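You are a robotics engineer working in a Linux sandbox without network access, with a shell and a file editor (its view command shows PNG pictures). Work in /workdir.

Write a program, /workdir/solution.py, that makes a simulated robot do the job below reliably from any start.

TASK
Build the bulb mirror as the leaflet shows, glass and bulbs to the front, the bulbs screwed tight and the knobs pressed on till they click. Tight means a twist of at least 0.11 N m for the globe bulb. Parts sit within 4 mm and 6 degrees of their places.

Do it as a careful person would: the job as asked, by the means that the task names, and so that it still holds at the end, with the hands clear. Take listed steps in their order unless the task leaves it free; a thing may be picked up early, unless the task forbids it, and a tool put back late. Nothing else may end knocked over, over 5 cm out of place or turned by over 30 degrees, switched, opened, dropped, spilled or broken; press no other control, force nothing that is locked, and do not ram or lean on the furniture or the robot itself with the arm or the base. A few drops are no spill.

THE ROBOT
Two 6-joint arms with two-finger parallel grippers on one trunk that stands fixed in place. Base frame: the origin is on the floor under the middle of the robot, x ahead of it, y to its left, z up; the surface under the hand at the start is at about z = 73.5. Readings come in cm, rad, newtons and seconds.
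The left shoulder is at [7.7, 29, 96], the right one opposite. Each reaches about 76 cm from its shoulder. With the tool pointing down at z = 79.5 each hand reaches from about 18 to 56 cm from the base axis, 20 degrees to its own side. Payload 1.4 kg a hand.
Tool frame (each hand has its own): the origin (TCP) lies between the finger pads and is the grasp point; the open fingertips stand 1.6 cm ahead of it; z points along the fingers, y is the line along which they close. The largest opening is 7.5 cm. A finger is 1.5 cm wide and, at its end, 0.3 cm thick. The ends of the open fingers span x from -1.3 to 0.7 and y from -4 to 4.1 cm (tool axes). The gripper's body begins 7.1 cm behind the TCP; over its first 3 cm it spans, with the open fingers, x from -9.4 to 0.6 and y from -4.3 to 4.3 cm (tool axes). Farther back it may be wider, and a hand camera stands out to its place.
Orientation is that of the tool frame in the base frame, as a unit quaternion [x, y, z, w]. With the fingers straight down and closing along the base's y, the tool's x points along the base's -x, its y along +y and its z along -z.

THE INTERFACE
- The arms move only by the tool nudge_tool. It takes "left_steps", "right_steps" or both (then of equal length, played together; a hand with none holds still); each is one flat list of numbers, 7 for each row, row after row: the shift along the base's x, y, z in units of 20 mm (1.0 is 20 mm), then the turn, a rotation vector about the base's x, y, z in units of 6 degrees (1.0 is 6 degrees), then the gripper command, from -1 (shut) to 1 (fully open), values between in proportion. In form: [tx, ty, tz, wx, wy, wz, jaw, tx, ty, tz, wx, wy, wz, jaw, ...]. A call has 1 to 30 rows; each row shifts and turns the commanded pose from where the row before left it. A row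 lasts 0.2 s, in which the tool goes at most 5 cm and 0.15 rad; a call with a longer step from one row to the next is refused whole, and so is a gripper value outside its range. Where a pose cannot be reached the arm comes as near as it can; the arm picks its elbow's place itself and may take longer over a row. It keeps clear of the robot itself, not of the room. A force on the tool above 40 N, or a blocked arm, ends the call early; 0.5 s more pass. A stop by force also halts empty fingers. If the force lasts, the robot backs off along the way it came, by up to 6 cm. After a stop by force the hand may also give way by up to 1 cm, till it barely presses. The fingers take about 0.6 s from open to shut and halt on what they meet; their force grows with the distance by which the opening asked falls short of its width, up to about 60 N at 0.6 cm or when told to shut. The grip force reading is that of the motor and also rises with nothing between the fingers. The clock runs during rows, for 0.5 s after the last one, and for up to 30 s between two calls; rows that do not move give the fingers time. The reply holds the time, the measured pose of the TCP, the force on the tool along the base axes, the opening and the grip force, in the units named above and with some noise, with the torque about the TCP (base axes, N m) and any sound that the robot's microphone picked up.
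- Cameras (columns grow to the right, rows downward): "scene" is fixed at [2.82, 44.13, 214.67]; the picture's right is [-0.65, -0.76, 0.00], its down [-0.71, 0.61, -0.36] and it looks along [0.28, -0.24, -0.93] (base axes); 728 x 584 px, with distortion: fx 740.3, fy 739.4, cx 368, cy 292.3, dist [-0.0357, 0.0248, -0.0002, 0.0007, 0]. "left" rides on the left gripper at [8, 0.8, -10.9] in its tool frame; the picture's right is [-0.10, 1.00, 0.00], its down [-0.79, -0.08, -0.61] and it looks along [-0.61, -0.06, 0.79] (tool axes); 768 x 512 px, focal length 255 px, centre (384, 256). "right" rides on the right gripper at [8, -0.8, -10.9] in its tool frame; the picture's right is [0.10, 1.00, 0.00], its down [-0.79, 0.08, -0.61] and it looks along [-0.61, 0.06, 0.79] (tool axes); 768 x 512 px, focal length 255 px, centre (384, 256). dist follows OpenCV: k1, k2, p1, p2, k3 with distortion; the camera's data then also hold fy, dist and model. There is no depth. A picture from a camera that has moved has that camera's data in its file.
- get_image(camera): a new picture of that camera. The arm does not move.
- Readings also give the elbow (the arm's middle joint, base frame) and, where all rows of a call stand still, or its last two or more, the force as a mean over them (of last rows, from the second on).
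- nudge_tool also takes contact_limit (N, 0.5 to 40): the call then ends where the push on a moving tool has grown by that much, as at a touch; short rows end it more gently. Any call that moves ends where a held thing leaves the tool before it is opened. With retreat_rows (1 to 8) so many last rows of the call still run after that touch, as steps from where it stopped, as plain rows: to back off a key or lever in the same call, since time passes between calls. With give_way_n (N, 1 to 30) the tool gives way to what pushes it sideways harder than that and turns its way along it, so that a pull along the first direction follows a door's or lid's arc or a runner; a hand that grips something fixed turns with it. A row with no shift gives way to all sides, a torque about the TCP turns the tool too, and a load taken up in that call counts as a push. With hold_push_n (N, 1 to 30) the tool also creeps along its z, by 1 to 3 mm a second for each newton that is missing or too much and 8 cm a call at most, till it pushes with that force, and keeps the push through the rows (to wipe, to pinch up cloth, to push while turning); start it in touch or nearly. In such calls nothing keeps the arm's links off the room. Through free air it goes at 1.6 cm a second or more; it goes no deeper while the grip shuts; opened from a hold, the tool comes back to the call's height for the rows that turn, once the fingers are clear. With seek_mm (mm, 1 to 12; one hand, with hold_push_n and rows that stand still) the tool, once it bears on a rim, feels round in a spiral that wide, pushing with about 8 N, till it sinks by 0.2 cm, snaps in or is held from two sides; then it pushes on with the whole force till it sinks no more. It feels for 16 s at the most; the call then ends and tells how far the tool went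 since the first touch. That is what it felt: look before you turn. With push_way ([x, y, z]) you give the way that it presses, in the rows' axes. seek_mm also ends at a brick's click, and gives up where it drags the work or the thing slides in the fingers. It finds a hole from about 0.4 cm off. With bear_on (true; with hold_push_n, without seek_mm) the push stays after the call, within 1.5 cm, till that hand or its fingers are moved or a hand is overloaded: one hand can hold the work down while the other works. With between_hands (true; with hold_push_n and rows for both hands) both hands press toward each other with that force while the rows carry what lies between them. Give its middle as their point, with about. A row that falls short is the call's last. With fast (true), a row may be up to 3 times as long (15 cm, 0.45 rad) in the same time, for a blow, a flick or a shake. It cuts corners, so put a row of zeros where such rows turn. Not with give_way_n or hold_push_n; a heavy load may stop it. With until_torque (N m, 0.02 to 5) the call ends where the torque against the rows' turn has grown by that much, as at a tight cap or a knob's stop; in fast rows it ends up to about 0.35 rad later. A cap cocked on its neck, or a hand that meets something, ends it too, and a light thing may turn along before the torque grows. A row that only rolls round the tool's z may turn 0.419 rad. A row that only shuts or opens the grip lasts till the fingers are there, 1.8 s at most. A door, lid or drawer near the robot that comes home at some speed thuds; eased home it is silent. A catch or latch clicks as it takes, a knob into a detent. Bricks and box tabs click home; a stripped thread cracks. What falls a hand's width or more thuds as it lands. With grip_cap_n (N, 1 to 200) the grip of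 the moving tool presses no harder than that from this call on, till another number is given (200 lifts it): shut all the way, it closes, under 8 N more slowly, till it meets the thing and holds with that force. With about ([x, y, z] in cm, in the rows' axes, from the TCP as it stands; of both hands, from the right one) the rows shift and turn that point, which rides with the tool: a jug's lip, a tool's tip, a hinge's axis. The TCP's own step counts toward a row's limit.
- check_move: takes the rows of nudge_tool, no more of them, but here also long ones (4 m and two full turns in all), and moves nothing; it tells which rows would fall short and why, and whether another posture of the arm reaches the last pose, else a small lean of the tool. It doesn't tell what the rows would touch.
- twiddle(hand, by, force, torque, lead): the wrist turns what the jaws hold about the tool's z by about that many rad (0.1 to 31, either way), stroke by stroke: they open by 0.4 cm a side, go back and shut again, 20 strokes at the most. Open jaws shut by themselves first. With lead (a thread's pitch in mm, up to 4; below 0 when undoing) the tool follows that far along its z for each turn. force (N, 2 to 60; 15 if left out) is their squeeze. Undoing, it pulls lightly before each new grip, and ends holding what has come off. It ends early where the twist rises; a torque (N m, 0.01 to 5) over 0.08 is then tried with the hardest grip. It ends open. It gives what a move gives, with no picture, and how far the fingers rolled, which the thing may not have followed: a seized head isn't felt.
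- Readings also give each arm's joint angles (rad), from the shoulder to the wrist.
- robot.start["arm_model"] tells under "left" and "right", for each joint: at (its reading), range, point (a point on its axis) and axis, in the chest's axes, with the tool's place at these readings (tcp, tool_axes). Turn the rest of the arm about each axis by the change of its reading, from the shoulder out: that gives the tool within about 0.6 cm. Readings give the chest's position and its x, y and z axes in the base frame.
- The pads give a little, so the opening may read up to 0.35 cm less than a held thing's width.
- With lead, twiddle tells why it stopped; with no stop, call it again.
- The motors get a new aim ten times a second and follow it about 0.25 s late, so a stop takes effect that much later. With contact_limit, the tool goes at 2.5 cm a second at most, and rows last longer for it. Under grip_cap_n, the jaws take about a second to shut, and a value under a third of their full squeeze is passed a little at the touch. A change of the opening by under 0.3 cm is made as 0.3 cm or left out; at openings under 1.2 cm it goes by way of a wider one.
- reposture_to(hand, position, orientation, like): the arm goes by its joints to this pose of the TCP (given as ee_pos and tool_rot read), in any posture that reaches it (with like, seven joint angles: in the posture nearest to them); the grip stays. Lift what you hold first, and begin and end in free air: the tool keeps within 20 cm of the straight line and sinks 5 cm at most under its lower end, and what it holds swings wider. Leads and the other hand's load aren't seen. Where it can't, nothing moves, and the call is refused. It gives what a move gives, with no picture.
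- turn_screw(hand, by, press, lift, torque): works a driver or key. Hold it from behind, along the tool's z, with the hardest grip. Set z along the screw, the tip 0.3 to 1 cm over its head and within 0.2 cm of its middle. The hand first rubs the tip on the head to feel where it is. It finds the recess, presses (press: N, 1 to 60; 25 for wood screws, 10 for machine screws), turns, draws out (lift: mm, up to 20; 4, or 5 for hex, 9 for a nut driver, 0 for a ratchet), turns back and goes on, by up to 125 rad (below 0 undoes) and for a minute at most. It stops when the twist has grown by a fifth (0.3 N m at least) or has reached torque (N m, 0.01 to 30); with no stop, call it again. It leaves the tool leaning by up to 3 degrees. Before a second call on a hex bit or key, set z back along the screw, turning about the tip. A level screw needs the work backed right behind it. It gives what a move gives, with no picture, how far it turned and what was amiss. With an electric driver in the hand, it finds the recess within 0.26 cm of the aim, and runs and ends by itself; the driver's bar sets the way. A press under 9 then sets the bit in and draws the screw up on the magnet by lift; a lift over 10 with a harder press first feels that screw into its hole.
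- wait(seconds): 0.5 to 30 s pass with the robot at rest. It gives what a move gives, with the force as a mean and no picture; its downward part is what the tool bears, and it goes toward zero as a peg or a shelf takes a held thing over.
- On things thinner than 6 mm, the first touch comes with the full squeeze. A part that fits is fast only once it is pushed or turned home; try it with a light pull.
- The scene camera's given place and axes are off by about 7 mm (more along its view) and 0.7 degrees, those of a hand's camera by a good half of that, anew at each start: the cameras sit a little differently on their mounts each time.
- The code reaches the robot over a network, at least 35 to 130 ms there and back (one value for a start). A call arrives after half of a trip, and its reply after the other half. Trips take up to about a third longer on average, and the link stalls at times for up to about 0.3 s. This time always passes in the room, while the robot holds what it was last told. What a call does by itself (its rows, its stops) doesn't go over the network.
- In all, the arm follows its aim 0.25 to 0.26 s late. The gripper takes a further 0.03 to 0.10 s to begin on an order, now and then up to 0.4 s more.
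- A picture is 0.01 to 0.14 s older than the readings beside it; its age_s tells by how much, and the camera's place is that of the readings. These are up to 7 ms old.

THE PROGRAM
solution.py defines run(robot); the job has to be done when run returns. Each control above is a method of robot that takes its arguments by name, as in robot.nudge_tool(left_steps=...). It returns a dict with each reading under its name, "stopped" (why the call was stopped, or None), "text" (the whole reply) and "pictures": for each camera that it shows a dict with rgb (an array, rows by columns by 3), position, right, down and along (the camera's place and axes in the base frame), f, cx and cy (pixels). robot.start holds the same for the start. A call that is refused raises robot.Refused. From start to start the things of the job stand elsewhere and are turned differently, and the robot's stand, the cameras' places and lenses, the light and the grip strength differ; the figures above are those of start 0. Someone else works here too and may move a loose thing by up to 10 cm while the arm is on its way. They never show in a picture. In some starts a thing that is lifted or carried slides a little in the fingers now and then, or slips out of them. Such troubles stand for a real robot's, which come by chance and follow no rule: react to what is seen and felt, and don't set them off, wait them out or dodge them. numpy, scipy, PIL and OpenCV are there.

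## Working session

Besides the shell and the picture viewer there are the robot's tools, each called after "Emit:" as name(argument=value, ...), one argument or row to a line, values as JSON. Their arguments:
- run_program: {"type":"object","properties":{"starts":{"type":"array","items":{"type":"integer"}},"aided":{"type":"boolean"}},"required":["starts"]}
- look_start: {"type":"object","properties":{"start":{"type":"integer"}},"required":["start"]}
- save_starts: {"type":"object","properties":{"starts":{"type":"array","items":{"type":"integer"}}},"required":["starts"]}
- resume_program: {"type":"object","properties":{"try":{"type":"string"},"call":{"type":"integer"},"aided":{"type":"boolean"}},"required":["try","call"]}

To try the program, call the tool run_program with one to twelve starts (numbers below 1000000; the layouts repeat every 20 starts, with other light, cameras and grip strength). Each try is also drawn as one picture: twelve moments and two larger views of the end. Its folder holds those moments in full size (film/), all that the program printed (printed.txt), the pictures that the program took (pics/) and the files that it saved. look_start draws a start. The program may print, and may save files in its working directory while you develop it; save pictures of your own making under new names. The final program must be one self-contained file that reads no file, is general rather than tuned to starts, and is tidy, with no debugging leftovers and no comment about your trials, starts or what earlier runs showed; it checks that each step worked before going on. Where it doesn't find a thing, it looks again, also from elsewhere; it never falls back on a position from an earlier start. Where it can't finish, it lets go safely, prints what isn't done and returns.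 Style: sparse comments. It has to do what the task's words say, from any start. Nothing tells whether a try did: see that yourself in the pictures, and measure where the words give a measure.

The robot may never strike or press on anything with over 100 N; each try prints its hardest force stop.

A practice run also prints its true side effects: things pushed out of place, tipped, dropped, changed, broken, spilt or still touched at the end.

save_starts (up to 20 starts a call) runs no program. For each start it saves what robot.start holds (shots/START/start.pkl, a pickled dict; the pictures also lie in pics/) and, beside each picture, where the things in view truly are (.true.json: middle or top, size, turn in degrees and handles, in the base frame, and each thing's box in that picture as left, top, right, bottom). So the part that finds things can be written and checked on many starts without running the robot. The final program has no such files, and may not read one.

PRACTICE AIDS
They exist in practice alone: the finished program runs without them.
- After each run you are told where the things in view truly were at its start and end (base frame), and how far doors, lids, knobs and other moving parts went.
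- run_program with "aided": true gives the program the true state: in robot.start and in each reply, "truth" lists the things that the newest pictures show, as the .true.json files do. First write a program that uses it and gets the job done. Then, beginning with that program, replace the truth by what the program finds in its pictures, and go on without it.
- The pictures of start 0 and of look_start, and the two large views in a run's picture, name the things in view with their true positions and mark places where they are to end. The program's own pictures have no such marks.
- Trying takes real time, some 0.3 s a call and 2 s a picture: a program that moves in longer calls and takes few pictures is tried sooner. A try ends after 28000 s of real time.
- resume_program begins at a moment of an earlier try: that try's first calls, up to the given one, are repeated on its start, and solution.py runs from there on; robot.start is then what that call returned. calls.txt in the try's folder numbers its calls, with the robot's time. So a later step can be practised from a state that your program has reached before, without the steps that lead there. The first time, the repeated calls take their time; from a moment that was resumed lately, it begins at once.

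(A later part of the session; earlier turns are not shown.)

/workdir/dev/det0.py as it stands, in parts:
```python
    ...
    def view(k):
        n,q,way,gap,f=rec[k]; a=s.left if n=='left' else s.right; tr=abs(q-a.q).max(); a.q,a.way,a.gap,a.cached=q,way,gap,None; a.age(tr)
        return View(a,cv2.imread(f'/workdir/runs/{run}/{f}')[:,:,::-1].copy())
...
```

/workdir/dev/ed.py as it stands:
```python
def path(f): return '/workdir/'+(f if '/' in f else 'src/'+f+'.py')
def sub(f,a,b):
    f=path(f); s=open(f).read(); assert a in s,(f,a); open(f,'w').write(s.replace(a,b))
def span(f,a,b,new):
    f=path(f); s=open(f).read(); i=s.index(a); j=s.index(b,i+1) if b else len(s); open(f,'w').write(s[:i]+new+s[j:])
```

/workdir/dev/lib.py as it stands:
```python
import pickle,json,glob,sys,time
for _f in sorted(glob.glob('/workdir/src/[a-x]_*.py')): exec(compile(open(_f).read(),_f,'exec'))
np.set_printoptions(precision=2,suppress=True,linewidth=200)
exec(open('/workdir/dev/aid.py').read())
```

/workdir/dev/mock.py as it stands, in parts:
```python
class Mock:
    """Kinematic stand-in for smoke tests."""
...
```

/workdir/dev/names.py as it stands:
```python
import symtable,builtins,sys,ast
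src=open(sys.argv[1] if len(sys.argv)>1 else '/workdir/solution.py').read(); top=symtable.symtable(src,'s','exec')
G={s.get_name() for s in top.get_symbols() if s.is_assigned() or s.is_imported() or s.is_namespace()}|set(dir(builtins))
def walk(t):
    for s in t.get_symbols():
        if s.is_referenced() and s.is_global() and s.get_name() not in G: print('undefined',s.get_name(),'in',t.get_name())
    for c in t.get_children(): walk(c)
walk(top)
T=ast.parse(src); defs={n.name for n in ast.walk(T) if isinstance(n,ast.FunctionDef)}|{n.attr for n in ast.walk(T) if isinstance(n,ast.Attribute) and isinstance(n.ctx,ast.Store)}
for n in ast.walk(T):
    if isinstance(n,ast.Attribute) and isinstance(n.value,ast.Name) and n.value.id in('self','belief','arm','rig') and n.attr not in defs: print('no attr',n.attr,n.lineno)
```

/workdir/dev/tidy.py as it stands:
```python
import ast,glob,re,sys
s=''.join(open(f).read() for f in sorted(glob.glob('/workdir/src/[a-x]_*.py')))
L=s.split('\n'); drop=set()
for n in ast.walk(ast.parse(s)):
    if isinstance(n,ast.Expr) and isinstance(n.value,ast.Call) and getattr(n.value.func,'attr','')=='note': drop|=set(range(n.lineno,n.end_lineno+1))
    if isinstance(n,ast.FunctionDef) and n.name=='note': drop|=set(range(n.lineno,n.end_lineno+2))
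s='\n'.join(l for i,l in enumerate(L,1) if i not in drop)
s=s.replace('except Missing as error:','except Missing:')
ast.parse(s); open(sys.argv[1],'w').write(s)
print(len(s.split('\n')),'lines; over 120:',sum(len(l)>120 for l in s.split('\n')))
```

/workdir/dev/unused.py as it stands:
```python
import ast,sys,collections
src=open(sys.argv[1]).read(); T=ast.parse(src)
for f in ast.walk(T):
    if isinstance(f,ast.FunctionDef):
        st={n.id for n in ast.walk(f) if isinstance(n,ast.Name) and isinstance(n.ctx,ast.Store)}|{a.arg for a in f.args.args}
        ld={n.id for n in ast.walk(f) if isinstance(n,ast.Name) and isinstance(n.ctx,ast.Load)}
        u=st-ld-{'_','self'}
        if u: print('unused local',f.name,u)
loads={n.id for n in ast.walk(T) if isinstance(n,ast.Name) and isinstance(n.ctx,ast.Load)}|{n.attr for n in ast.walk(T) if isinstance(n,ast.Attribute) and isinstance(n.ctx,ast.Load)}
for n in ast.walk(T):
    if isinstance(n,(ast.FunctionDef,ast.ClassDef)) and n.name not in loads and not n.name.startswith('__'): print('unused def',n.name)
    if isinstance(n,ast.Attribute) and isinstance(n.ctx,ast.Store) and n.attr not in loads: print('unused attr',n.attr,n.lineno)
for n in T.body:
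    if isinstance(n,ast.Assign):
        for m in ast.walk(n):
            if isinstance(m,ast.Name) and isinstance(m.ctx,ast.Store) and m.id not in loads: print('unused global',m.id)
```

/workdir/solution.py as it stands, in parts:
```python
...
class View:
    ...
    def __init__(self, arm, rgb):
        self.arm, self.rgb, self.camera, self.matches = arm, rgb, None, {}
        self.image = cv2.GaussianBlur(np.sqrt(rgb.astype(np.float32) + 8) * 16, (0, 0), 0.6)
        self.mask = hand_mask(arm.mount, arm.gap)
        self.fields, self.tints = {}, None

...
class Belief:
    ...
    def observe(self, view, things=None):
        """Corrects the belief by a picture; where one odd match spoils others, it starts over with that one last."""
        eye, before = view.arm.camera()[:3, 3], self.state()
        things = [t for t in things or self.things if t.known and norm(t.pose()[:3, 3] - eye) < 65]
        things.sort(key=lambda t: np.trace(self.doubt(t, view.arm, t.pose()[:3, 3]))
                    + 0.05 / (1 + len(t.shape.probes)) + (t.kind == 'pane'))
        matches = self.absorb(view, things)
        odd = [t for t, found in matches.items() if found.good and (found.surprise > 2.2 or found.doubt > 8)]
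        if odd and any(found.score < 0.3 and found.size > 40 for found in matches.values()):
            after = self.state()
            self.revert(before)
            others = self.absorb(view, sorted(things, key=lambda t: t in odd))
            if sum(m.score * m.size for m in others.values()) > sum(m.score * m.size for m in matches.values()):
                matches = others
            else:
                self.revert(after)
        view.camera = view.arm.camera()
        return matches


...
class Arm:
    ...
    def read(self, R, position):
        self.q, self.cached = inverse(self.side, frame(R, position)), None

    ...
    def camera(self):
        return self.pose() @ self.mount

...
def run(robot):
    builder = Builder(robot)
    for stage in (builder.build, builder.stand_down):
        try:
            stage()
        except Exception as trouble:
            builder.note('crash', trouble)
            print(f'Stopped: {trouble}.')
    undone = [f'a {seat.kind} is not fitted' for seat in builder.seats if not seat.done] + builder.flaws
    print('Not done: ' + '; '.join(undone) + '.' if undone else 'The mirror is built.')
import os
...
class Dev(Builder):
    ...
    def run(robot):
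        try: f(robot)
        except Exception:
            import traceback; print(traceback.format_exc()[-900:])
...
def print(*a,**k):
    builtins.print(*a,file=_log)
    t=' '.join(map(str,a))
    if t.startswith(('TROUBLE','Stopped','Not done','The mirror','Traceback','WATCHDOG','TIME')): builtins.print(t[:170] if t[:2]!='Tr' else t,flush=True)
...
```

```bash
cd /workdir && cat > dev/t.py <<'EOF'
exec(open('/workdir/dev/ed.py').read())
sub('c_see',"self.arm, self.rgb, self.camera, self.matches = arm, rgb, None, {}","self.arm, self.rgb, self.matches = arm, rgb, {}")
sub('c_see',"        view.camera = view.arm.camera()\n","")
EOF
python dev/t.py; python dev/tidy.py solution.py; python dev/unused.py solution.py; python dev/names.py solution.py; grep -n "note\|open(\|pickle\|truth" solution.py; cat dev/smoke.sh dev/mock.py | head -60; cp solution.py /workdir/dev/final_a.py
```

```text
3052 lines; over 120: 0
#!/bin/bash
mkdir -p /tmp/m$1; cd /tmp/m$1; OMP_NUM_THREADS=1 timeout ${2:-250} python -c "
exec(open('/workdir/solution.py').read()); exec(open('/workdir/dev/mock.py').read()); blind(Dev); m=Mock($1); t=time.time(); run(m); print('sim',m.t,'real',time.time()-t)" 2>&1 | grep -v "^near\|^seen\|^press\|^left\|^grasp\|^checkpoint"
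class Mock:
    """Kinematic stand-in for smoke tests."""
    Refused=type('Refused',(Exception,),{})
    def __init__(s,i):
        s.start=pickle.load(open(f'/workdir/shots/{i}/start.pkl','rb')); s.r=dict(s.start); s.t=0
        s.T={n:forward(sd,np.delete(s.start[n+'_joint angles'],2)) for n,sd in(('left',1),('right',-1))}
    def nudge_tool(s,**k):
        for n,sd in(('left',1),('right',-1)):
            for row in np.reshape(k.get(n+'_steps',[]),(-1,7)):
                assert norm(row[:3])<=2.5 and norm(row[3:6])*6*DEG<=0.15,row
                s.T[n]=frame(exp6(np.r_[0,0,0,row[3:6]*6*DEG])[:3,:3]@s.T[n][:3,:3],s.T[n][:3,3]+2*row[:3]); s.t+=.2; s.r[n+'_finger_gap']=(row[6]+1)*3.75
            s.r[n+'_ee_pos']=s.T[n][:3,3].copy(); s.r[n+'_joint angles']=np.insert(inverse(sd,s.T[n]),2,0)
        s.t+=.5; s.r.update(stopped=None,text='',time_s=s.t); return dict(s.r)
    def get_image(s,camera):
        sd=1 if camera=='left' else -1; C=s.T[camera]@nominal_mount(sd)
        return {'pictures':{camera:dict(rgb=np.zeros((512,768,3),np.uint8),position=C[:3,3],right=C[:3,0],down=C[:3,1],along=C[:3,2])}}
def blind(D):
    D.sighted=lambda s,*a: True
    D.look=lambda s,arm,things=None: s.picture(arm)
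    D.look_at_fingers=lambda s,v: True
    grip=D.grip
    def g(s,arm,gap,**k):
        was=arm.gap; grip(s,arm,gap,**k)
        if gap==0:
            h=s.held(arm); t=h or min((t for t in s.belief.things if t.known and 'tray' not in t.kind and t.kind!='base' and t.parent is not s.base),key=lambda t:norm(t.pose()@np.r_[centre_of(t)*(1.9 if t.kind=='pane' else 1),1]-arm.pose()[:,3]))
            w=was if h else was-(1.2 if sys._getframe(1).f_code.co_name=='drag' else SPARE[t.kind]); grip(s,arm,w)
    D.grip=g
    def press(s,arm,thing,goal,light,hard=None):
        s.line(arm,goal()@inv(thing.local)); return True
    D.press=press
```

```bash
cd /tmp && timeout 200 python -c "
import pickle,time
exec(open('/workdir/solution.py').read()); exec(open('/workdir/dev/mock.py').read())
m=Mock(0); t=time.time(); run(m); print(m.t,time.time()-t)"
```

```text
Stopped: the bulb tray is nowhere to be seen.
Not done: a post is not fitted; a post is not fitted; a pane is not fitted; a rail is not fitted; a finial is not fitted; a finial is not fitted; a knob is not fitted; a knob is not fitted; a bulb is not fitted; a bulb is not fitted; a bulb is not fitted; a bulb is not fitted; a bulb is not fitted; a bulb is not fitted.
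42.800000000000054 6.131028175354004
```

```bash
cd /workdir && cat > dev/t.py <<'EOF'
exec(open('/workdir/dev/ed.py').read())
sub('l_run',"""    undone = [f'a {seat.kind} is not fitted' for seat in builder.seats if not seat.done] + builder.flaws
""","""    missing = ', '.join(seat.kind for seat in builder.seats if not seat.done)
    undone = ([f'still to fit: {missing}'] if missing else []) + builder.flaws
""")
EOF
python dev/t.py; python dev/tidy.py solution.py; cp solution.py dev/final_a.py; cd /tmp && timeout 200 python -c "
import pickle,time
exec(open('/workdir/solution.py').read()); exec(open('/workdir/dev/mock.py').read())
m=Mock(0); t=time.time(); run(m); print(m.t,time.time()-t)"; df -h /workdir | tail -1
```

```text
3053 lines; over 120: 0
Stopped: the bulb tray is nowhere to be seen.
Not done: still to fit: post, post, pane, rail, finial, finial, knob, knob, bulb, bulb, bulb, bulb, bulb, bulb.
42.800000000000054 6.229584693908691
/dev/vda        252G   16G   66G  20% /
```

Emit:
run_program(
  starts=[144,146,147,149,150,151,153,154,155,157,159,160],
  aided=false,
)

```text
start 144: the program ran to its end; ended at 2023 s after 1053 calls; force stops 0; side effects: none; picture: runs/032_start144/film.png
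truly, at the start (base frame, cm): mirror base middle [35.4, 15.3, 75.5], turned 176.0 degrees; mirror post middle [38.5, 41.1, 76.0], turned -84.0 degrees; mirror post middle [40.3, 35.1, 76.0], turned -87.0 degrees; mirror top rail middle [37.0, 48.9, 76.0], turned 6.0 degrees; gold finial middle [22.2, 43.7, 75.5], turned -84.0 degrees; gold finial middle [22.3, 39.4, 75.5], turned 95.0 degrees; mirror pane middle [47.1, -24.9, 82.1], turned -89.0 degrees; globe bulb middle [29.9, -17.8, 77.3], turned -89.0 degrees; globe bulb middle [30.1, -25.2, 77.3], turned -89.0 degrees; globe bulb middle [30.2, -32.6, 77.3], turned -89.0 degrees; globe bulb middle [37.4, -17.7, 77.3], turned -89.0 degrees; globe bulb middle [37.6, -25.1, 77.3], turned -89.0 degrees; globe bulb middle [37.7, -32.5, 77.3], turned -89.0 degrees; control knob middle [23.5, -21.3, 74.8], turned -89.0 degrees; control knob middle [25.1, -27.4, 74.8], turned -36.0 degrees; bulb tray middle [35.6, -25.1, 74.8], turned -89.0 degrees
truly, at the end (base frame, cm): mirror base middle [48.4, 3.9, 75.5], turned -91.0 degrees; mirror post middle [49.9, -6.6, 85.8], turned -91.0 degrees; mirror post middle [50.1, 14.4, 85.8], turned -91.0 degrees; mirror top rail middle [50.0, 3.9, 94.3], turned -90.0 degrees; gold finial middle [50.6, -6.6, 97.8], turned 119.0 degrees; gold finial middle [50.8, 14.4, 97.8], turned -61.0 degrees; mirror pane middle [51.0, 3.8, 84.4], turned -90.0 degrees; globe bulb middle [46.0, 14.4, 88.7], turned 89.0 degrees; globe bulb middle [45.9, -6.6, 81.1], turned 89.0 degrees; globe bulb middle [46.0, 14.4, 81.1], turned -91.0 degrees; globe bulb middle [46.0, -0.1, 94.3], turned 90.0 degrees; globe bulb middle [46.0, 7.9, 94.3], turned 90.0 degrees; globe bulb middle [45.9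, -6.6, 88.7], turned -91.0 degrees; control knob middle [45.5, 7.9, 77.5], turned 45.0 degrees; control knob middle [45.4, 0.1, 77.5], turned 24.0 degrees; frame parts tray middle [35.6, 41.1, 74.3], turned -84.0 degrees
The mirror is built.

start 146: the program ran to its end; ended at 1991 s after 1038 calls; force stops 0; side effects: none; picture: runs/032_start146/film.png
truly, at the start (base frame, cm): mirror base middle [52.6, -3.0, 75.5], turned -169.0 degrees; mirror post middle [52.3, 29.5, 76.0], turned -95.0 degrees; mirror post middle [51.6, 21.8, 76.0], turned -95.0 degrees; mirror top rail middle [52.3, 37.4, 76.0], turned -5.0 degrees; gold finial middle [37.3, 29.6, 75.5], turned 129.0 degrees; gold finial middle [38.4, 13.1, 75.1], turned 157.0 degrees; mirror pane middle [61.8, -34.5, 82.1], turned -90.0 degrees; globe bulb middle [44.8, -27.1, 77.3], turned -90.0 degrees; globe bulb middle [44.8, -34.5, 77.3], turned -90.0 degrees; globe bulb middle [44.8, -41.9, 77.3], turned -90.0 degrees; globe bulb middle [52.3, -27.1, 77.3], turned -90.0 degrees; globe bulb middle [52.3, -34.5, 77.3], turned -90.0 degrees; globe bulb middle [52.3, -41.9, 77.3], turned -90.0 degrees; control knob middle [38.4, -32.2, 74.8], turned 82.0 degrees; control knob middle [38.3, -38.5, 74.8], turned -90.0 degrees; frame parts tray middle [49.5, 30.0, 74.3], turned -95.0 degrees
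truly, at the end (base frame, cm): mirror base middle [61.6, -6.1, 75.5], turned -92.0 degrees; mirror post middle [62.9, -16.6, 85.8], turned -92.0 degrees; mirror post middle [63.5, 4.4, 85.8], turned -92.0 degrees; mirror top rail middle [63.2, -6.1, 94.3], turned 88.0 degrees; gold finial middle [64.1, 4.4, 97.7], turned 89.0 degrees; gold finial middle [63.5, -16.6, 97.7], turned -121.0 degrees; mirror pane middle [64.2, -6.2, 84.4], turned -92.0 degrees; globe bulb middle [59.4, 4.5, 88.7], turned 88.0 degrees; globe bulb middle [58.9, -16.5, 81.1], turned 88.0 degrees; globe bulb middle [59.4, 4.5, 81.1], turned 88.0 degrees; globe bulb middle [59.0, -10.0, 94.3], turned 88.0 degrees; globe bulb middle [59.2, -2.0, 94.3], turned 88.0 degrees; globe bulb middle [58.9, -16.5, 88.7], turned 88.0 degrees; control knob middle [58.5, -9.9, 77.5], turned 96.0 degrees; control knob middle [58.7, -2.1, 77.5], turned -77.0 degrees; bulb tray middle [50.6, -34.4, 74.8], turned -90.0 degrees
The mirror is built.

start 147: the program ran to its end; ended at 2003 s after 1080 calls; force stops 0; side effects: none; picture: runs/032_start147/film.png
truly, at the start (base frame, cm): mirror base middle [51.5, 9.5, 75.5], turned 176.0 degrees; mirror post middle [53.8, 45.6, 76.0], turned -88.0 degrees; mirror post middle [54.1, 37.9, 76.0], turned -88.0 degrees; mirror top rail middle [52.9, 53.5, 76.0], turned 2.0 degrees; gold finial middle [37.8, 49.4, 75.5], turned -88.0 degrees; gold finial middle [53.7, 29.1, 75.1], turned -156.0 degrees; mirror pane middle [62.1, -18.4, 82.1], turned -92.0 degrees; globe bulb middle [45.4, -10.5, 77.3], turned -92.0 degrees; globe bulb middle [45.1, -17.9, 77.3], turned -92.0 degrees; globe bulb middle [44.9, -25.3, 77.3], turned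 -92.0 degrees; globe bulb middle [52.9, -10.7, 77.3], turned -92.0 degrees; globe bulb middle [52.6, -18.1, 77.3], turned -92.0 degrees; globe bulb middle [52.4, -25.5, 77.3], turned -92.0 degrees; control knob middle [38.8, -13.7, 74.8], turned -92.0 degrees; control knob middle [38.5, -21.7, 74.8], turned -92.0 degrees; frame parts tray middle [51.0, 45.8, 74.3], turned -88.0 degrees
truly, at the end (base frame, cm): mirror base middle [54.9, 11.4, 75.5], turned -108.0 degrees; mirror post middle [59.6, 20.9, 85.8], turned -108.0 degrees; mirror post middle [53.1, 0.9, 85.8], turned -108.0 degrees; mirror top rail middle [56.4, 10.9, 94.3], turned -108.0 degrees; gold finial middle [53.8, 0.7, 97.7], turned -153.0 degrees; gold finial middle [60.2, 20.7, 97.7], turned 167.0 degrees; mirror pane middle [57.3, 10.5, 84.4], turned -108.0 degrees; globe bulb middle [55.8, 22.1, 81.1], turned 72.0 degrees; globe bulb middle [55.8, 22.1, 88.7], turned -108.0 degrees; globe bulb middle [49.3, 2.1, 81.1], turned 72.0 degrees; globe bulb middle [53.6, -9.0, 77.2], turned -91.0 degrees; globe bulb middle [53.8, 15.9, 94.3], turned -108.0 degrees; globe bulb middle [49.3, 2.1, 88.7], turned 72.0 degrees; control knob middle [50.9, 8.6, 77.5], turned 24.0 degrees; control knob middle [53.3, 16.0, 77.5], turned -123.0 degrees; frame parts tray middle [51.2, 45.9, 74.3], turned -88.0 degrees
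Not done: still to fit: bulb.

start 149: the program ran to its end; ended at 1921 s after 937 calls; force stops 0; side effects: none; picture: runs/032_start149/film.png
truly, at the start (base frame, cm): mirror base middle [46.5, 12.1, 75.5], turned -76.0 degrees; mirror post middle [48.5, 44.7, 76.0], turned -82.0 degrees; mirror post middle [49.5, 37.1, 76.0], turned -82.0 degrees; mirror top rail middle [46.8, 52.5, 76.0], turned 8.0 degrees; gold finial middle [33.6, 43.4, 75.5], turned 29.0 degrees; gold finial middle [33.6, 36.1, 75.5], turned -21.0 degrees; mirror pane middle [56.1, -18.6, 82.1], turned -90.0 degrees; globe bulb middle [39.1, -11.2, 77.3], turned -90.0 degrees; globe bulb middle [39.1, -18.6, 77.3], turned -90.0 degrees; globe bulb middle [39.1, -26.0, 77.3], turned -90.0 degrees; globe bulb middle [46.6, -11.2, 77.3], turned -90.0 degrees; globe bulb middle [46.6, -18.6, 77.3], turned -90.0 degrees; globe bulb middle [46.6, -26.0, 77.3], turned -90.0 degrees; control knob middle [32.6, -14.7, 74.8], turned -90.0 degrees; control knob middle [32.6, -22.7, 74.8], turned -90.0 degrees; folded shorts middle [44.4, -74.5, 75.9], turned -89.0 degrees
truly, at the end (base frame, cm): mirror base middle [47.3, 12.8, 75.5], turned -60.0 degrees; mirror post middle [43.5, 22.8, 85.8], turned -60.0 degrees; mirror post middle [53.8, 4.5, 85.9], turned -60.0 degrees; mirror top rail middle [48.7, 13.7, 94.3], turned -61.0 degrees; gold finial middle [44.1, 23.1, 97.8], turned -30.0 degrees; gold finial middle [54.4, 4.8, 97.8], turned -85.0 degrees; mirror pane middle [49.6, 14.1, 84.4], turned -61.0 degrees; globe bulb middle [40.0, 20.8, 88.7], turned 120.0 degrees; globe bulb middle [50.3, 2.5, 81.1], turned 120.0 degrees; globe bulb middle [40.0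, 20.8, 81.1], turned 120.0 degrees; globe bulb middle [47.1, 8.2, 94.3], turned 119.0 degrees; globe bulb middle [43.2, 15.2, 94.3], turned 119.0 degrees; globe bulb middle [50.3, 2.5, 88.7], turned 120.0 degrees; control knob middle [46.6, 8.0, 77.5], turned 47.0 degrees; control knob middle [42.8, 14.8, 77.5], turned 29.0 degrees; frame parts tray middle [45.7, 44.4, 74.3], turned -83.0 degrees
The mirror is built.

start 150: the program ran to its end; ended at 1894 s after 939 calls; force stops 0; side effects: none; picture: runs/032_start150/film.png
truly, at the start (base frame, cm): mirror base middle [36.3, -2.8, 75.5], turned 156.0 degrees; mirror post middle [37.4, 31.8, 76.0], turned -90.0 degrees; mirror post middle [41.5, 25.7, 76.2], turned -95.0 degrees; mirror top rail middle [36.7, 39.7, 76.0], turned 0.0 degrees; gold finial middle [22.9, 23.0, 75.5], turned 100.0 degrees; gold finial middle [21.5, 37.5, 75.5], turned 6.0 degrees; mirror pane middle [46.3, -29.0, 82.1], turned -90.0 degrees; globe bulb middle [29.4, -21.5, 77.3], turned -90.0 degrees; globe bulb middle [29.3, -28.9, 77.3], turned -90.0 degrees; globe bulb middle [29.3, -36.3, 77.3], turned -90.0 degrees; globe bulb middle [36.9, -21.6, 77.3], turned -90.0 degrees; globe bulb middle [36.8, -29.0, 77.3], turned -90.0 degrees; globe bulb middle [36.8, -36.4, 77.3], turned -90.0 degrees; control knob middle [21.7, -26.2, 74.8], turned 105.0 degrees; control knob middle [22.8, -32.9, 74.8], turned -90.0 degrees; bulb tray middle [34.8, -29.0, 74.8], turned -90.0 degrees
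truly, at the end (base frame, cm): mirror base middle [46.8, 2.0, 75.5], turned -90.0 degrees; mirror post middle [48.4, -8.6, 85.8], turned -90.0 degrees; mirror post middle [48.4, 12.4, 85.8], turned -90.0 degrees; mirror top rail middle [48.4, 1.9, 94.3], turned -90.0 degrees; gold finial middle [49.1, -8.6, 97.7], turned 12.0 degrees; gold finial middle [49.1, 12.4, 97.7], turned -124.0 degrees; mirror pane middle [49.4, 1.9, 84.4], turned -90.0 degrees; globe bulb middle [44.3, 12.4, 88.7], turned 90.0 degrees; globe bulb middle [44.3, -8.6, 81.1], turned 90.0 degrees; globe bulb middle [44.3, 12.4, 81.1], turned 90.0 degrees; globe bulb middle [44.4, -2.1, 94.3], turned 90.0 degrees; globe bulb middle [44.4, 5.9, 94.3], turned 90.0 degrees; globe bulb middle [44.3, -8.6, 88.7], turned 90.0 degrees; control knob middle [43.8, 5.9, 77.5], turned -120.0 degrees; control knob middle [43.8, -1.9, 77.5], turned -14.0 degrees; frame parts tray middle [34.5, 32.1, 74.3], turned -90.0 degrees
The mirror is built.

start 151: the program ran to its end; ended at 2726 s after 1366 calls; force stops 0; side effects: none; picture: runs/032_start151/film.png
truly, at the start (base frame, cm): mirror base middle [35.2, 8.4, 75.5], turned 136.0 degrees; mirror post middle [38.5, 39.5, 76.0], turned -88.0 degrees; mirror post middle [38.7, 31.8, 76.0], turned -88.0 degrees; mirror top rail middle [37.6, 47.4, 76.0], turned 2.0 degrees; gold finial middle [22.5, 43.3, 75.5], turned -88.0 degrees; gold finial middle [22.8, 31.8, 75.5], turned -71.0 degrees; mirror pane middle [46.3, -23.3, 82.1], turned -91.0 degrees; globe bulb middle [29.4, -15.8, 77.3], turned -91.0 degrees; globe bulb middle [29.4, -23.2, 77.3], turned -91.0 degrees; globe bulb middle [29.3, -30.6, 77.3], turned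 -91.0 degrees; globe bulb middle [36.9, -15.9, 77.3], turned -91.0 degrees; globe bulb middle [36.9, -23.3, 77.3], turned -91.0 degrees; globe bulb middle [36.8, -30.7, 77.3], turned -91.0 degrees; control knob middle [22.9, -19.1, 74.8], turned -91.0 degrees; control knob middle [22.8, -27.1, 74.8], turned -91.0 degrees; bulb tray middle [34.9, -23.2, 74.8], turned -91.0 degrees
truly, at the end (base frame, cm): mirror base middle [46.9, 5.6, 75.5], turned -90.0 degrees; mirror post middle [48.5, 16.1, 85.8], turned -90.0 degrees; mirror post middle [48.4, -4.9, 85.8], turned -90.0 degrees; mirror top rail middle [48.4, 5.6, 94.3], turned -90.0 degrees; gold finial middle [49.1, 16.1, 97.7], turned 120.0 degrees; gold finial middle [49.0, -4.9, 97.7], turned 150.0 degrees; mirror pane middle [49.5, 5.6, 84.4], turned -90.0 degrees; globe bulb middle [44.4, 16.1, 81.1], turned 90.0 degrees; globe bulb middle [44.4, 9.6, 94.3], turned -90.0 degrees; globe bulb middle [44.4, 16.1, 88.7], turned 90.0 degrees; globe bulb middle [44.3, 1.6, 94.3], turned 90.0 degrees; globe bulb middle [44.3, -4.9, 81.1], turned 90.0 degrees; globe bulb middle [44.3, -4.9, 88.7], turned 90.0 degrees; control knob middle [43.9, 9.5, 77.5], turned 29.0 degrees; control knob middle [43.9, 1.7, 77.5], turned -1.0 degrees; frame parts tray middle [35.6, 39.7, 74.3], turned -88.0 degrees
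The mirror is built.

start 153: the program ran to its end; ended at 1902 s after 965 calls; force stops 0; side effects: none; picture: runs/032_start153/film.png
truly, at the start (base frame, cm): mirror base middle [41.9, -4.5, 75.5], turned 30.0 degrees; mirror post middle [42.3, 32.9, 76.0], turned -86.0 degrees; mirror post middle [42.8, 25.2, 76.0], turned -86.0 degrees; mirror top rail middle [41.1, 40.8, 76.0], turned 4.0 degrees; gold finial middle [26.5, 21.8, 75.5], turned -60.0 degrees; gold finial middle [29.8, 14.0, 75.1], turned 85.0 degrees; mirror pane middle [51.8, -34.5, 82.1], turned -90.0 degrees; globe bulb middle [34.8, -27.1, 77.3], turned -90.0 degrees; globe bulb middle [34.8, -34.5, 77.3], turned -90.0 degrees; globe bulb middle [34.8, -41.9, 77.3], turned -90.0 degrees; globe bulb middle [42.3, -27.1, 77.3], turned -90.0 degrees; globe bulb middle [42.3, -34.5, 77.3], turned -90.0 degrees; globe bulb middle [42.3, -41.9, 77.3], turned -90.0 degrees; control knob middle [28.3, -30.5, 74.8], turned -90.0 degrees; control knob middle [26.6, -37.9, 74.8], turned 75.0 degrees; bulb tray middle [40.3, -34.5, 74.8], turned -90.0 degrees
truly, at the end (base frame, cm): mirror base middle [48.5, 0.9, 75.5], turned -91.0 degrees; mirror post middle [49.8, -9.6, 85.8], turned -91.0 degrees; mirror post middle [50.3, 11.4, 85.8], turned -91.0 degrees; mirror top rail middle [50.1, 0.9, 94.3], turned -91.0 degrees; gold finial middle [51.0, 11.4, 97.7], turned 132.0 degrees; gold finial middle [50.5, -9.6, 97.7], turned 36.0 degrees; mirror pane middle [51.1, 0.9, 84.4], turned -91.0 degrees; globe bulb middle [46.2, 11.5, 88.7], turned 89.0 degrees; globe bulb middle [45.7, -9.5, 81.1], turned 89.0 degrees; globe bulb middle [46.2, 11.5, 81.1], turned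 89.0 degrees; globe bulb middle [45.9, -3.0, 94.3], turned 89.0 degrees; globe bulb middle [46.1, 5.0, 94.3], turned 89.0 degrees; globe bulb middle [45.7, -9.5, 88.7], turned 89.0 degrees; control knob middle [45.6, 4.9, 77.5], turned 42.0 degrees; control knob middle [45.4, -2.9, 77.5], turned 133.0 degrees; bulb tray middle [37.4, -34.9, 74.8], turned -91.0 degrees
The mirror is built.

start 154: the program ran to its end; ended at 1808 s after 931 calls; force stops 0; side effects: none; picture: runs/032_start154/film.png
truly, at the start (base frame, cm): mirror base middle [36.0, -4.3, 75.5], turned -87.0 degrees; mirror post middle [39.7, 28.5, 76.0], turned -91.0 degrees; mirror post middle [39.5, 20.8, 76.0], turned -91.0 degrees; mirror top rail middle [39.2, 36.4, 76.0], turned -1.0 degrees; gold finial middle [23.9, 33.1, 75.5], turned -91.0 degrees; gold finial middle [23.4, 28.7, 75.5], turned 94.0 degrees; mirror pane middle [46.8, -34.9, 82.1], turned -92.0 degrees; globe bulb middle [30.1, -27.0, 77.3], turned -92.0 degrees; globe bulb middle [29.8, -34.4, 77.3], turned -92.0 degrees; globe bulb middle [29.6, -41.8, 77.3], turned -92.0 degrees; globe bulb middle [37.6, -27.3, 77.3], turned -92.0 degrees; globe bulb middle [37.3, -34.7, 77.3], turned -92.0 degrees; globe bulb middle [37.1, -42.0, 77.3], turned -92.0 degrees; control knob middle [23.5, -30.2, 74.8], turned -92.0 degrees; control knob middle [23.2, -38.2, 74.8], turned -92.0 degrees; frame parts tray middle [36.8, 28.8, 74.3], turned -91.0 degrees
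truly, at the end (base frame, cm): mirror base middle [45.5, -6.6, 75.5], turned -106.0 degrees; mirror post middle [44.2, -17.2, 85.8], turned -106.0 degrees; mirror post middle [49.8, 3.1, 85.8], turned -106.0 degrees; mirror top rail middle [47.0, -7.0, 94.3], turned -105.0 degrees; gold finial middle [50.4, 2.9, 97.7], turned 104.0 degrees; gold finial middle [44.8, -17.3, 97.7], turned -41.0 degrees; mirror pane middle [48.0, -7.4, 84.4], turned -105.0 degrees; globe bulb middle [45.9, 4.1, 88.7], turned 74.0 degrees; globe bulb middle [40.3, -16.1, 81.1], turned 74.0 degrees; globe bulb middle [45.9, 4.1, 81.1], turned 75.0 degrees; globe bulb middle [42.0, -9.8, 94.3], turned 75.0 degrees; globe bulb middle [44.1, -2.1, 94.3], turned 75.0 degrees; globe bulb middle [40.3, -16.1, 88.7], turned 74.0 degrees; control knob middle [43.6, -2.1, 77.5], turned 27.0 degrees; control knob middle [41.6, -9.6, 77.5], turned -18.0 degrees; bulb tray middle [35.4, -34.7, 74.8], turned -92.0 degrees
The mirror is built.

start 155: the program ran to its end; ended at 1906 s after 990 calls; force stops 0; side effects: none; picture: runs/032_start155/film.png
truly, at the start (base frame, cm): mirror base middle [45.0, 3.6, 75.5], turned 52.0 degrees; mirror post middle [47.6, 35.5, 76.0], turned -87.0 degrees; mirror post middle [48.0, 27.8, 76.0], turned -87.0 degrees; mirror top rail middle [46.6, 43.4, 76.0], turned 3.0 degrees; gold finial middle [31.6, 39.0, 75.5], turned -87.0 degrees; gold finial middle [32.0, 31.0, 75.5], turned -87.0 degrees; mirror pane middle [56.8, -29.5, 82.1], turned -90.0 degrees; globe bulb middle [39.8, -22.1, 77.3], turned -90.0 degrees; globe bulb middle [39.8, -29.5, 77.3], turned -90.0 degrees; globe bulb middle [39.8, -36.9, 77.3], turned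 -90.0 degrees; globe bulb middle [47.3, -22.1, 77.3], turned -90.0 degrees; globe bulb middle [47.3, -29.5, 77.3], turned -90.0 degrees; globe bulb middle [47.3, -36.9, 77.3], turned -90.0 degrees; control knob middle [31.5, -27.3, 74.8], turned 175.0 degrees; control knob middle [33.3, -33.5, 74.8], turned -90.0 degrees; bulb tray middle [45.3, -29.5, 74.8], turned -90.0 degrees
truly, at the end (base frame, cm): mirror base middle [50.0, -0.5, 75.5], turned -100.0 degrees; mirror post middle [49.7, -11.1, 85.8], turned -100.0 degrees; mirror post middle [53.4, 9.6, 85.8], turned -100.0 degrees; mirror top rail middle [51.6, -0.8, 94.3], turned -100.0 degrees; gold finial middle [54.1, 9.5, 97.7], turned -118.0 degrees; gold finial middle [50.4, -11.2, 97.7], turned -70.0 degrees; mirror pane middle [52.6, -1.0, 84.4], turned -100.0 degrees; globe bulb middle [49.4, 10.3, 88.7], turned 80.0 degrees; globe bulb middle [45.7, -10.4, 81.1], turned -101.0 degrees; globe bulb middle [49.4, 10.3, 81.1], turned 80.0 degrees; globe bulb middle [46.9, -4.0, 94.3], turned 80.0 degrees; globe bulb middle [48.3, 3.9, 94.3], turned 80.0 degrees; globe bulb middle [45.7, -10.4, 88.7], turned 80.0 degrees; control knob middle [46.4, -3.8, 77.5], turned -165.0 degrees; control knob middle [47.8, 3.9, 77.5], turned -56.0 degrees; frame parts tray middle [44.9, 35.6, 74.3], turned -88.0 degrees
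The mirror is built.

start 157: the program ran to its end; ended at 1994 s after 1007 calls; force stops 0; side effects: none; picture: runs/032_start157/film.png
truly, at the start (base frame, cm): mirror base middle [36.2, -0.7, 75.5], turned -22.0 degrees; mirror post middle [36.9, 36.8, 76.0], turned -94.0 degrees; mirror post middle [34.1, 28.1, 76.0], turned -90.0 degrees; mirror top rail middle [36.7, 44.7, 76.0], turned -4.0 degrees; gold finial middle [23.8, 18.8, 75.1], turned 152.0 degrees; gold finial middle [31.3, 18.6, 75.1], turned -6.0 degrees; mirror pane middle [46.8, -29.5, 82.1], turned -90.0 degrees; globe bulb middle [29.8, -22.1, 77.3], turned -90.0 degrees; globe bulb middle [29.8, -29.5, 77.3], turned -90.0 degrees; globe bulb middle [29.8, -36.9, 77.3], turned -90.0 degrees; globe bulb middle [37.3, -22.1, 77.3], turned -90.0 degrees; globe bulb middle [37.3, -29.5, 77.3], turned -90.0 degrees; globe bulb middle [37.3, -36.9, 77.3], turned -90.0 degrees; control knob middle [23.3, -25.5, 74.8], turned -90.0 degrees; control knob middle [23.3, -33.5, 74.8], turned -90.0 degrees; bulb tray middle [35.3, -29.5, 74.8], turned -90.0 degrees
truly, at the end (base frame, cm): mirror base middle [48.1, -1.1, 75.5], turned -90.0 degrees; mirror post middle [49.7, -11.6, 85.8], turned -90.0 degrees; mirror post middle [49.7, 9.4, 85.8], turned -90.0 degrees; mirror top rail middle [49.7, -1.1, 94.3], turned -90.0 degrees; gold finial middle [50.4, 9.4, 97.7], turned -120.0 degrees; gold finial middle [50.4, -11.6, 97.7], turned 120.0 degrees; mirror pane middle [50.7, -1.1, 84.4], turned -90.0 degrees; globe bulb middle [45.6, 9.4, 88.7], turned 90.0 degrees; globe bulb middle [45.6, -11.6, 81.1], turned 90.0 degrees; globe bulb middle [45.6, 9.4,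 81.1], turned 90.0 degrees; globe bulb middle [45.7, -5.1, 94.3], turned 90.0 degrees; globe bulb middle [45.7, 2.9, 94.3], turned 90.0 degrees; globe bulb middle [45.6, -11.6, 88.7], turned 90.0 degrees; control knob middle [45.1, 2.8, 77.5], turned -45.0 degrees; control knob middle [45.1, -5.0, 77.5], turned 150.0 degrees; frame parts tray middle [34.0, 37.3, 74.3], turned -94.0 degrees
The mirror is built.

start 159: the program ran to its end; ended at 2010 s after 1016 calls; force stops 0; side effects: none; picture: runs/032_start159/film.png
truly, at the start (base frame, cm): mirror base middle [35.3, 12.0, 75.5], turned -18.0 degrees; mirror post middle [38.6, 42.0, 76.0], turned -92.0 degrees; mirror post middle [38.3, 34.4, 76.0], turned -92.0 degrees; mirror top rail middle [38.3, 50.0, 76.0], turned -2.0 degrees; gold finial middle [22.9, 46.9, 75.5], turned -92.0 degrees; gold finial middle [22.2, 32.0, 75.5], turned 138.0 degrees; mirror pane middle [46.8, -19.5, 82.1], turned -90.0 degrees; globe bulb middle [29.8, -12.1, 77.3], turned -90.0 degrees; globe bulb middle [29.8, -19.5, 77.3], turned -90.0 degrees; globe bulb middle [29.8, -26.9, 77.3], turned -90.0 degrees; globe bulb middle [37.3, -12.1, 77.3], turned -90.0 degrees; globe bulb middle [37.3, -19.5, 77.3], turned -90.0 degrees; globe bulb middle [37.3, -26.9, 77.3], turned -90.0 degrees; control knob middle [21.9, -16.4, 74.8], turned -61.0 degrees; control knob middle [23.3, -23.5, 74.8], turned -90.0 degrees; bulb tray middle [35.3, -19.5, 74.8], turned -90.0 degrees
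truly, at the end (base frame, cm): mirror base middle [48.2, 8.3, 75.5], turned -92.0 degrees; mirror post middle [49.3, -2.3, 85.8], turned -92.0 degrees; mirror post middle [50.2, 18.8, 85.8], turned -92.0 degrees; mirror top rail middle [49.8, 8.3, 94.3], turned -92.0 degrees; gold finial middle [50.0, -2.3, 97.7], turned -115.0 degrees; gold finial middle [50.9, 18.7, 97.7], turned 178.0 degrees; mirror pane middle [50.8, 8.1, 84.4], turned -93.0 degrees; globe bulb middle [46.1, 18.9, 88.7], turned 88.0 degrees; globe bulb middle [45.3, -2.1, 81.1], turned 88.0 degrees; globe bulb middle [46.2, 18.9, 81.1], turned 88.0 degrees; globe bulb middle [45.6, 4.4, 94.3], turned 88.0 degrees; globe bulb middle [45.9, 12.4, 94.3], turned 88.0 degrees; globe bulb middle [45.3, -2.1, 88.7], turned 88.0 degrees; control knob middle [45.3, 12.3, 77.5], turned 71.0 degrees; control knob middle [45.0, 4.5, 77.5], turned 75.0 degrees; frame parts tray middle [35.8, 42.5, 74.3], turned -92.0 degrees
The mirror is built.

start 160: the program ran to its end; ended at 1705 s after 878 calls; force stops 0; side effects: none; picture: runs/032_start160/film.png
truly, at the start (base frame, cm): mirror base middle [46.1, 18.8, 75.5], turned -171.0 degrees; mirror post middle [47.1, 51.2, 76.0], turned -91.0 degrees; mirror post middle [49.9, 42.7, 76.0], turned -91.0 degrees; mirror top rail middle [49.5, 58.3, 76.0], turned -1.0 degrees; gold finial middle [38.4, 33.4, 75.1], turned 14.0 degrees; gold finial middle [34.2, 40.7, 75.5], turned 17.0 degrees; mirror pane middle [57.4, -16.3, 82.1], turned -97.0 degrees; globe bulb middle [41.4, -7.0, 77.3], turned -97.0 degrees; globe bulb middle [40.5, -14.4, 77.3], turned -97.0 degrees; globe bulb middle [39.7, -21.7, 77.3], turned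 -97.0 degrees; globe bulb middle [48.8, -7.9, 77.3], turned -97.0 degrees; globe bulb middle [48.0, -15.2, 77.3], turned -97.0 degrees; globe bulb middle [47.1, -22.6, 77.3], turned -97.0 degrees; control knob middle [34.5, -9.6, 74.8], turned -97.0 degrees; control knob middle [33.6, -17.6, 74.8], turned -97.0 degrees; folded shorts middle [44.4, -69.5, 75.9], turned -89.0 degrees
truly, at the end (base frame, cm): mirror base middle [48.6, 16.1, 75.5], turned -62.0 degrees; mirror post middle [45.0, 26.1, 85.8], turned -62.0 degrees; mirror post middle [55.0, 7.6, 85.8], turned -62.0 degrees; mirror top rail middle [50.0, 16.9, 94.3], turned -62.0 degrees; gold finial middle [45.6, 26.4, 97.7], turned 30.0 degrees; gold finial middle [55.6, 7.9, 97.7], turned 27.0 degrees; mirror pane middle [50.9, 17.3, 84.4], turned -62.0 degrees; globe bulb middle [41.4, 24.1, 88.7], turned -62.0 degrees; globe bulb middle [51.4, 5.7, 81.1], turned 118.0 degrees; globe bulb middle [41.4, 24.1, 81.1], turned 118.0 degrees; globe bulb middle [48.3, 11.4, 94.3], turned 118.0 degrees; globe bulb middle [44.5, 18.5, 94.3], turned 118.0 degrees; globe bulb middle [51.4, 5.7, 88.7], turned 118.0 degrees; control knob middle [47.8, 11.2, 77.5], turned 36.0 degrees; control knob middle [44.1, 18.1, 77.5], turned -157.0 degrees; frame parts tray middle [47.2, 50.7, 74.3], turned -91.0 degrees
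The mirror is built.
```

```bash
cd /workdir && ls runs/032_start147 && ls runs/032_start147/pics | wc -l && head -5 runs/032_start147/calls.txt | cut -c1-300; sed -n 900,905p runs/032_start147/calls.txt | cut -c1-400; cat dev/cl.py; cat dev/ov.py; cat dev/common.py dev/dbg.py dev/xf.py
```

```text
calls.txt
film
film.png
pics
printed.txt
solution.py
550
1 3.5 s nudge_tool
2 5.6 s nudge_tool
3 7.4 s nudge_tool
4 7.4 s get_image
5 10.2 s nudge_tool
900 1633.9 s get_image
901 1638.3 s nudge_tool
902 1643.9 s nudge_tool
903 1644.0 s get_image
904 1645.5 s nudge_tool
905 1655.9 s nudge_tool
exec(open('/workdir/dev/lib.py').read()); exec(open('/workdir/dev/dbg.py').read())
L=calls(sys.argv[1]); lo,hi=int(sys.argv[2]),int(sys.argv[3])
for n,name,k,r in L:
    if name=='nudge_tool' and lo<=n<=hi:
      for a in ('left','right'):
        if a+'_steps' not in k: continue
        rows=np.reshape(k[a+'_steps'],(-1,7))
        print(n,a[0],len(rows),rows[:,:3].sum(0)*2,(rows[:,3:6].sum(0)*6).round(1),'p',np.array(r[a+'_ee_pos']),'F',np.array(r[a+'_force']),'T',np.array(r[a+'_torque']),r[a+'_finger_gap'],*[l[:70] for l in r['text'].split('\n') if l.startswith(('heard','stopped'))],{x:y for x,y in k.items() if 'steps' not in x} or '')
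    elif name!='get_image' and lo<=n<=hi: print(n,name,k)
exec(open('/workdir/dev/lib.py').read()); exec(open('/workdir/dev/dbg.py').read())
# ov.py run cols scale crop calls...
run=glob.glob(f'/workdir/runs/{sys.argv[1]}*')[0]; cols=int(sys.argv[2]); k=float(sys.argv[3]); crop=sys.argv[4]; ims=[]
for c in sys.argv[5:]:
    raw=c.endswith('r'); c=c.rstrip('r')
    b,arm,tr=load(f'{run}/p{int(c):04d}.pkl'); rgb=cv2.imread(f'{run}/p{int(c):04d}.jpg')[:,:,::-1].copy()
    v=View(arm,rgb); im=draw(b,v,k,[] if False else None) if not raw else cv2.resize(rgb[:,:,::-1],None,fx=k,fy=k,interpolation=cv2.INTER_CUBIC)
    if crop.startswith('c'):
        x,y,h=map(int,crop[1:].split(',')); x0,y0,x1,y1=x-h,y-h,x+h,y+h
    elif crop.startswith('t'):
        a=b.arms[0 if crop[1]=='l' else 1]; th=[t for t in b.things if t.parent is a]; p=(th[0].pose() if th else a.pose())[:3,3]
        x,y=project(arm.camera(),p)[0].astype(int); h=int(crop[2:]); x=np.clip(x,h,768-h); y=np.clip(y,h,512-h); x0,y0,x1,y1=x-h,y-h,x+h,y+h
    elif crop!='-': x0,y0,x1,y1=map(int,crop.split(','))
    if crop!='-': im=im[int(y0*k):int(y1*k),int(x0*k):int(x1*k)].copy()
    cv2.putText(im,c+arm.name[0],(4,14),0,0.5,(0,0,255),1); ims.append(im)
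tile(ims,cols)

class Dev(Builder):
    def look(s,arm,things=None):
        v=super().look(arm,things); snap(s,v)
        print('  look',s.robot.calls,arm.name[0],brief(v.matches))
        return v
    def find(s,v,t,*a):
        ok=super().find(v,t,*a)
        if ok: print('  found',t.kind,t.pose()[:3,3],heading(t.pose()[:3,0]).round(),'again' if a else '')
        return ok
    def note(s,tag,*w):
        if tag in('lined up','fetched','done','surveyed'): return checkpoint(s,tag)
        if tag=='crash':
            import traceback; return print('Traceback',''.join(traceback.format_exception(w[0]))[-600:]) if not isinstance(w[0],(Failed,Hopeless)) else None
        if tag=='overview': return snap(s,w[0])
        if tag=='trouble':
            s.troubles=getattr(s,'troubles',0)+1
            if s.troubles>getattr(s,'most',40): raise Hopeless('dev: too many troubles')
            import traceback; return print('TROUBLE',s.robot.calls,repr(w[0]),' < '.join(f.name for f in traceback.extract_tb(w[0].__traceback__)[:0:-1]))
        if len(w)<3 or not isinstance(w[1],Thing): return print(tag.upper() if tag in('seat','stand') else tag,*w)
        arm,thing,goal=w[:3]
        if tag=='grasp': d=log6(inv(goal)@arm.pose()); return print(tag,thing.kind,s.robot.calls,d[:3],d[3:]/DEG)
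        d=log6(inv(goal)@thing.pose()); key=HANDLING[thing.kind].keys[0]; R=goal[:3,:3]
        sd=np.sqrt(np.diag(R.T@s.belief.doubt(thing,s.base,apply(thing.pose(),key))@R))
        print(tag,s.robot.calls,'d',d[:3],(d[3:]/DEG).round(1),'sd',(sd*10).round(1),'F',arm.force@R,'gap',arm.gap,*['%.1f'%v for v in w[3:]])
def guarded(f):
    def run(robot):
        try: f(robot)
        except Exception:
            import traceback; print(traceback.format_exc()[-900:])
    return run
import pickle,time,os
np.set_printoptions(precision=2,suppress=True,linewidth=200)
class Spy:
    """Counts calls and keeps the truth."""
    def __init__(s,robot):
        s.robot=robot; s.start=robot.start; s.Refused=robot.Refused; s.calls=0; s.pics=0; s.truth={}; s.note(robot.start); s.t0=time.time(); watchdog(s)
    def note(s,r):
        s.last=r.get('truth') or []
        for t in s.last: s.truth[(t['name'],round(t['centre'][0]),round(t['centre'][1]))]=t
    def __getattr__(s,name):
        f=getattr(s.robot,name)
        def call(**k):
            r=f(**k); s.calls+=1; s.note(r)
            with open('log.pkl','ab') as o: pickle.dump((s.calls,name,k,{a:b for a,b in r.items() if a not in('pictures','truth')}),o)
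            if name!='get_image':
                ex=[l for l in r['text'].split('\n') if l and not l.startswith(('time_s','left_','right_','chest','left joints','right joints','stops so far','hardest press','stopped in row'))]
                if ex or r['stopped']: print(f'   !{s.calls}',(r['stopped'] or '')[:90],' | '.join(ex)[:400])
            return r
        return call
def snap(rig,view,tag=''):
    s=rig.robot; s.pics+=1; b=rig.belief
    cv2.imwrite(f'p{s.calls:04d}.jpg',view.rgb[:,:,::-1],[1,97])
    P=b.P; b.P=None; blob=pickle.dumps((b,b.arms.index(view.arm),P.astype(np.float32) if os.environ.get('FULL') else None)); b.P=P
    open(f'p{s.calls:04d}.pkl','wb').write(blob)
def brief(m): return ' '.join(f"{t.kind[:2]}{x.score:.2f}/{x.surprise:.0f}/{x.doubt:.0f}" for t,x in m.items())
import sys,types,__main__
class Pk(pickle.Pickler):
    def reducer_override(s,o):
        if isinstance(o,type) and globals().get(o.__name__) is o and o.__module__==__name__: return (eval,('__import__("sys").DEVG["%s"]'%o.__name__,))
        return NotImplemented
    def persistent_id(s,o):
        if isinstance(o,Shape):
            return next((k for k in SHAPES if SHAPES[k] is o),'knob')
        if isinstance(o,(Spy,View)): return 'none'
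class Un(pickle.Unpickler):
    def persistent_load(s,k): return SHAPES.get(k)
sys.DEVG=globals()
def dump(o,f): Pk(open(f,'wb')).dump(o)
def load(f): return Un(open(f,'rb')).load()
def snap(rig,view):
    s=rig.robot; s.pics+=1; b=rig.belief
    cv2.imwrite(f'p{s.calls:04d}.jpg',view.rgb[:,:,::-1],[1,97])
    P=b.P; b.P=np.diag(P).copy(); dump((b,view.arm,s.last),f'p{s.calls:04d}.pkl'); b.P=P
def checkpoint(rig,tag=''):
    r=rig.reply; rig.reply=None; dump((rig,rig.robot.calls),f'c{rig.robot.calls:04d}.pkl'); rig.reply=r; print('checkpoint',tag,rig.robot.calls,'t',r['time_s'])
def restore(robot,run,call):
    rig,n=load(f'/workdir/runs/{run}/c{call:04d}.pkl'); rig.robot=Spy(robot); rig.robot.calls=n; rig.reply=robot.start; rig.sounds=[]
    for a in rig.belief.arms:
        off=norm(forward(a.side,a.q)[:3,3]-robot.start[a.name+'_ee_pos']); print('resume off',off); assert off<0.4
    return rig

def calls(run):
    f=open(__import__('glob').glob(f'/workdir/runs/{run}*')[0]+'/log.pkl','rb'); L=[]
    while 1:
        try: L.append(pickle.load(f))
        except EOFError: return L
import faulthandler,threading
LIMIT=1500
def watchdog(spy):
    def loop():
        last,t=-1,time.time()
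        while 1:
            time.sleep(5)
            if spy.calls!=last: last,t=spy.calls,time.time()
            if time.time()-t>300 or time.time()-spy.t0>LIMIT:
                print('WATCHDOG',spy.calls,flush=True); faulthandler.dump_traceback(open('hang.txt','w')); os._exit(3)
    threading.Thread(target=loop,daemon=True).start()
def at_picture(run,check,call,errors=True):
    """The rig of a checkpoint with the arms as they stood at a later picture."""
    run=__import__('glob').glob(f'/workdir/runs/{run}*')[0]
    s,n=load(f'{run}/c{check:04d}.pkl'); b,a,tr=load(f'{run}/p{call:04d}.pkl'); arm=s.belief.arms[b.arms.index(a)]
    for x,y in zip(s.belief.arms,b.arms):
        x.age(abs(x.q-y.q).max()); x.q,x.gap,x.way,x.cached=y.q,y.gap,y.way,None
    return s,View(arm,cv2.imread(f'{run}/p{call:04d}.jpg')[:,:,::-1].copy())
def rig_at(run,call):
    """The rig of the last checkpoint with the belief of the last picture up to a call."""
    import glob; run=glob.glob(f'/workdir/runs/{run}*')[0]
    last=lambda k: max(n for n in (int(f[-8:-4]) for f in glob.glob(f'{run}/{k}[0-9]*.pkl')) if n<=call)
    s,n=load(f'{run}/c{last("c"):04d}.pkl'); b,a,tr=load(f'{run}/p{last("p"):04d}.pkl')
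    old=s.belief.things+s.belief.arms; m=dict(zip(b.things+b.arms,old))
    for new,t in m.items():
        for k,v in new.__dict__.items():
            if k!='belief': t.__dict__[k]=m.get(v,v) if k=='parent' else v
    class R: calls=call
    s.robot=R; return s
LIMIT=9000
import builtins
_log=open('log.txt','w',buffering=1)
def print(*a,**k):
    builtins.print(*a,file=_log)
    t=' '.join(map(str,a))
    if t.startswith(('TROUBLE','Stopped','Not done','The mirror','Traceback','WATCHDOG','TIME')): builtins.print(t[:170] if t[:2]!='Tr' else t,flush=True)
_run=run; Builder=Dev
def run(robot):
    s=Spy(robot)
    try: _run(s)
    except Exception:
        import traceback; print('Traceback',traceback.format_exc()[-700:])
    print('TIME',round(time.time()-s.t0),round(time.process_time()))
```

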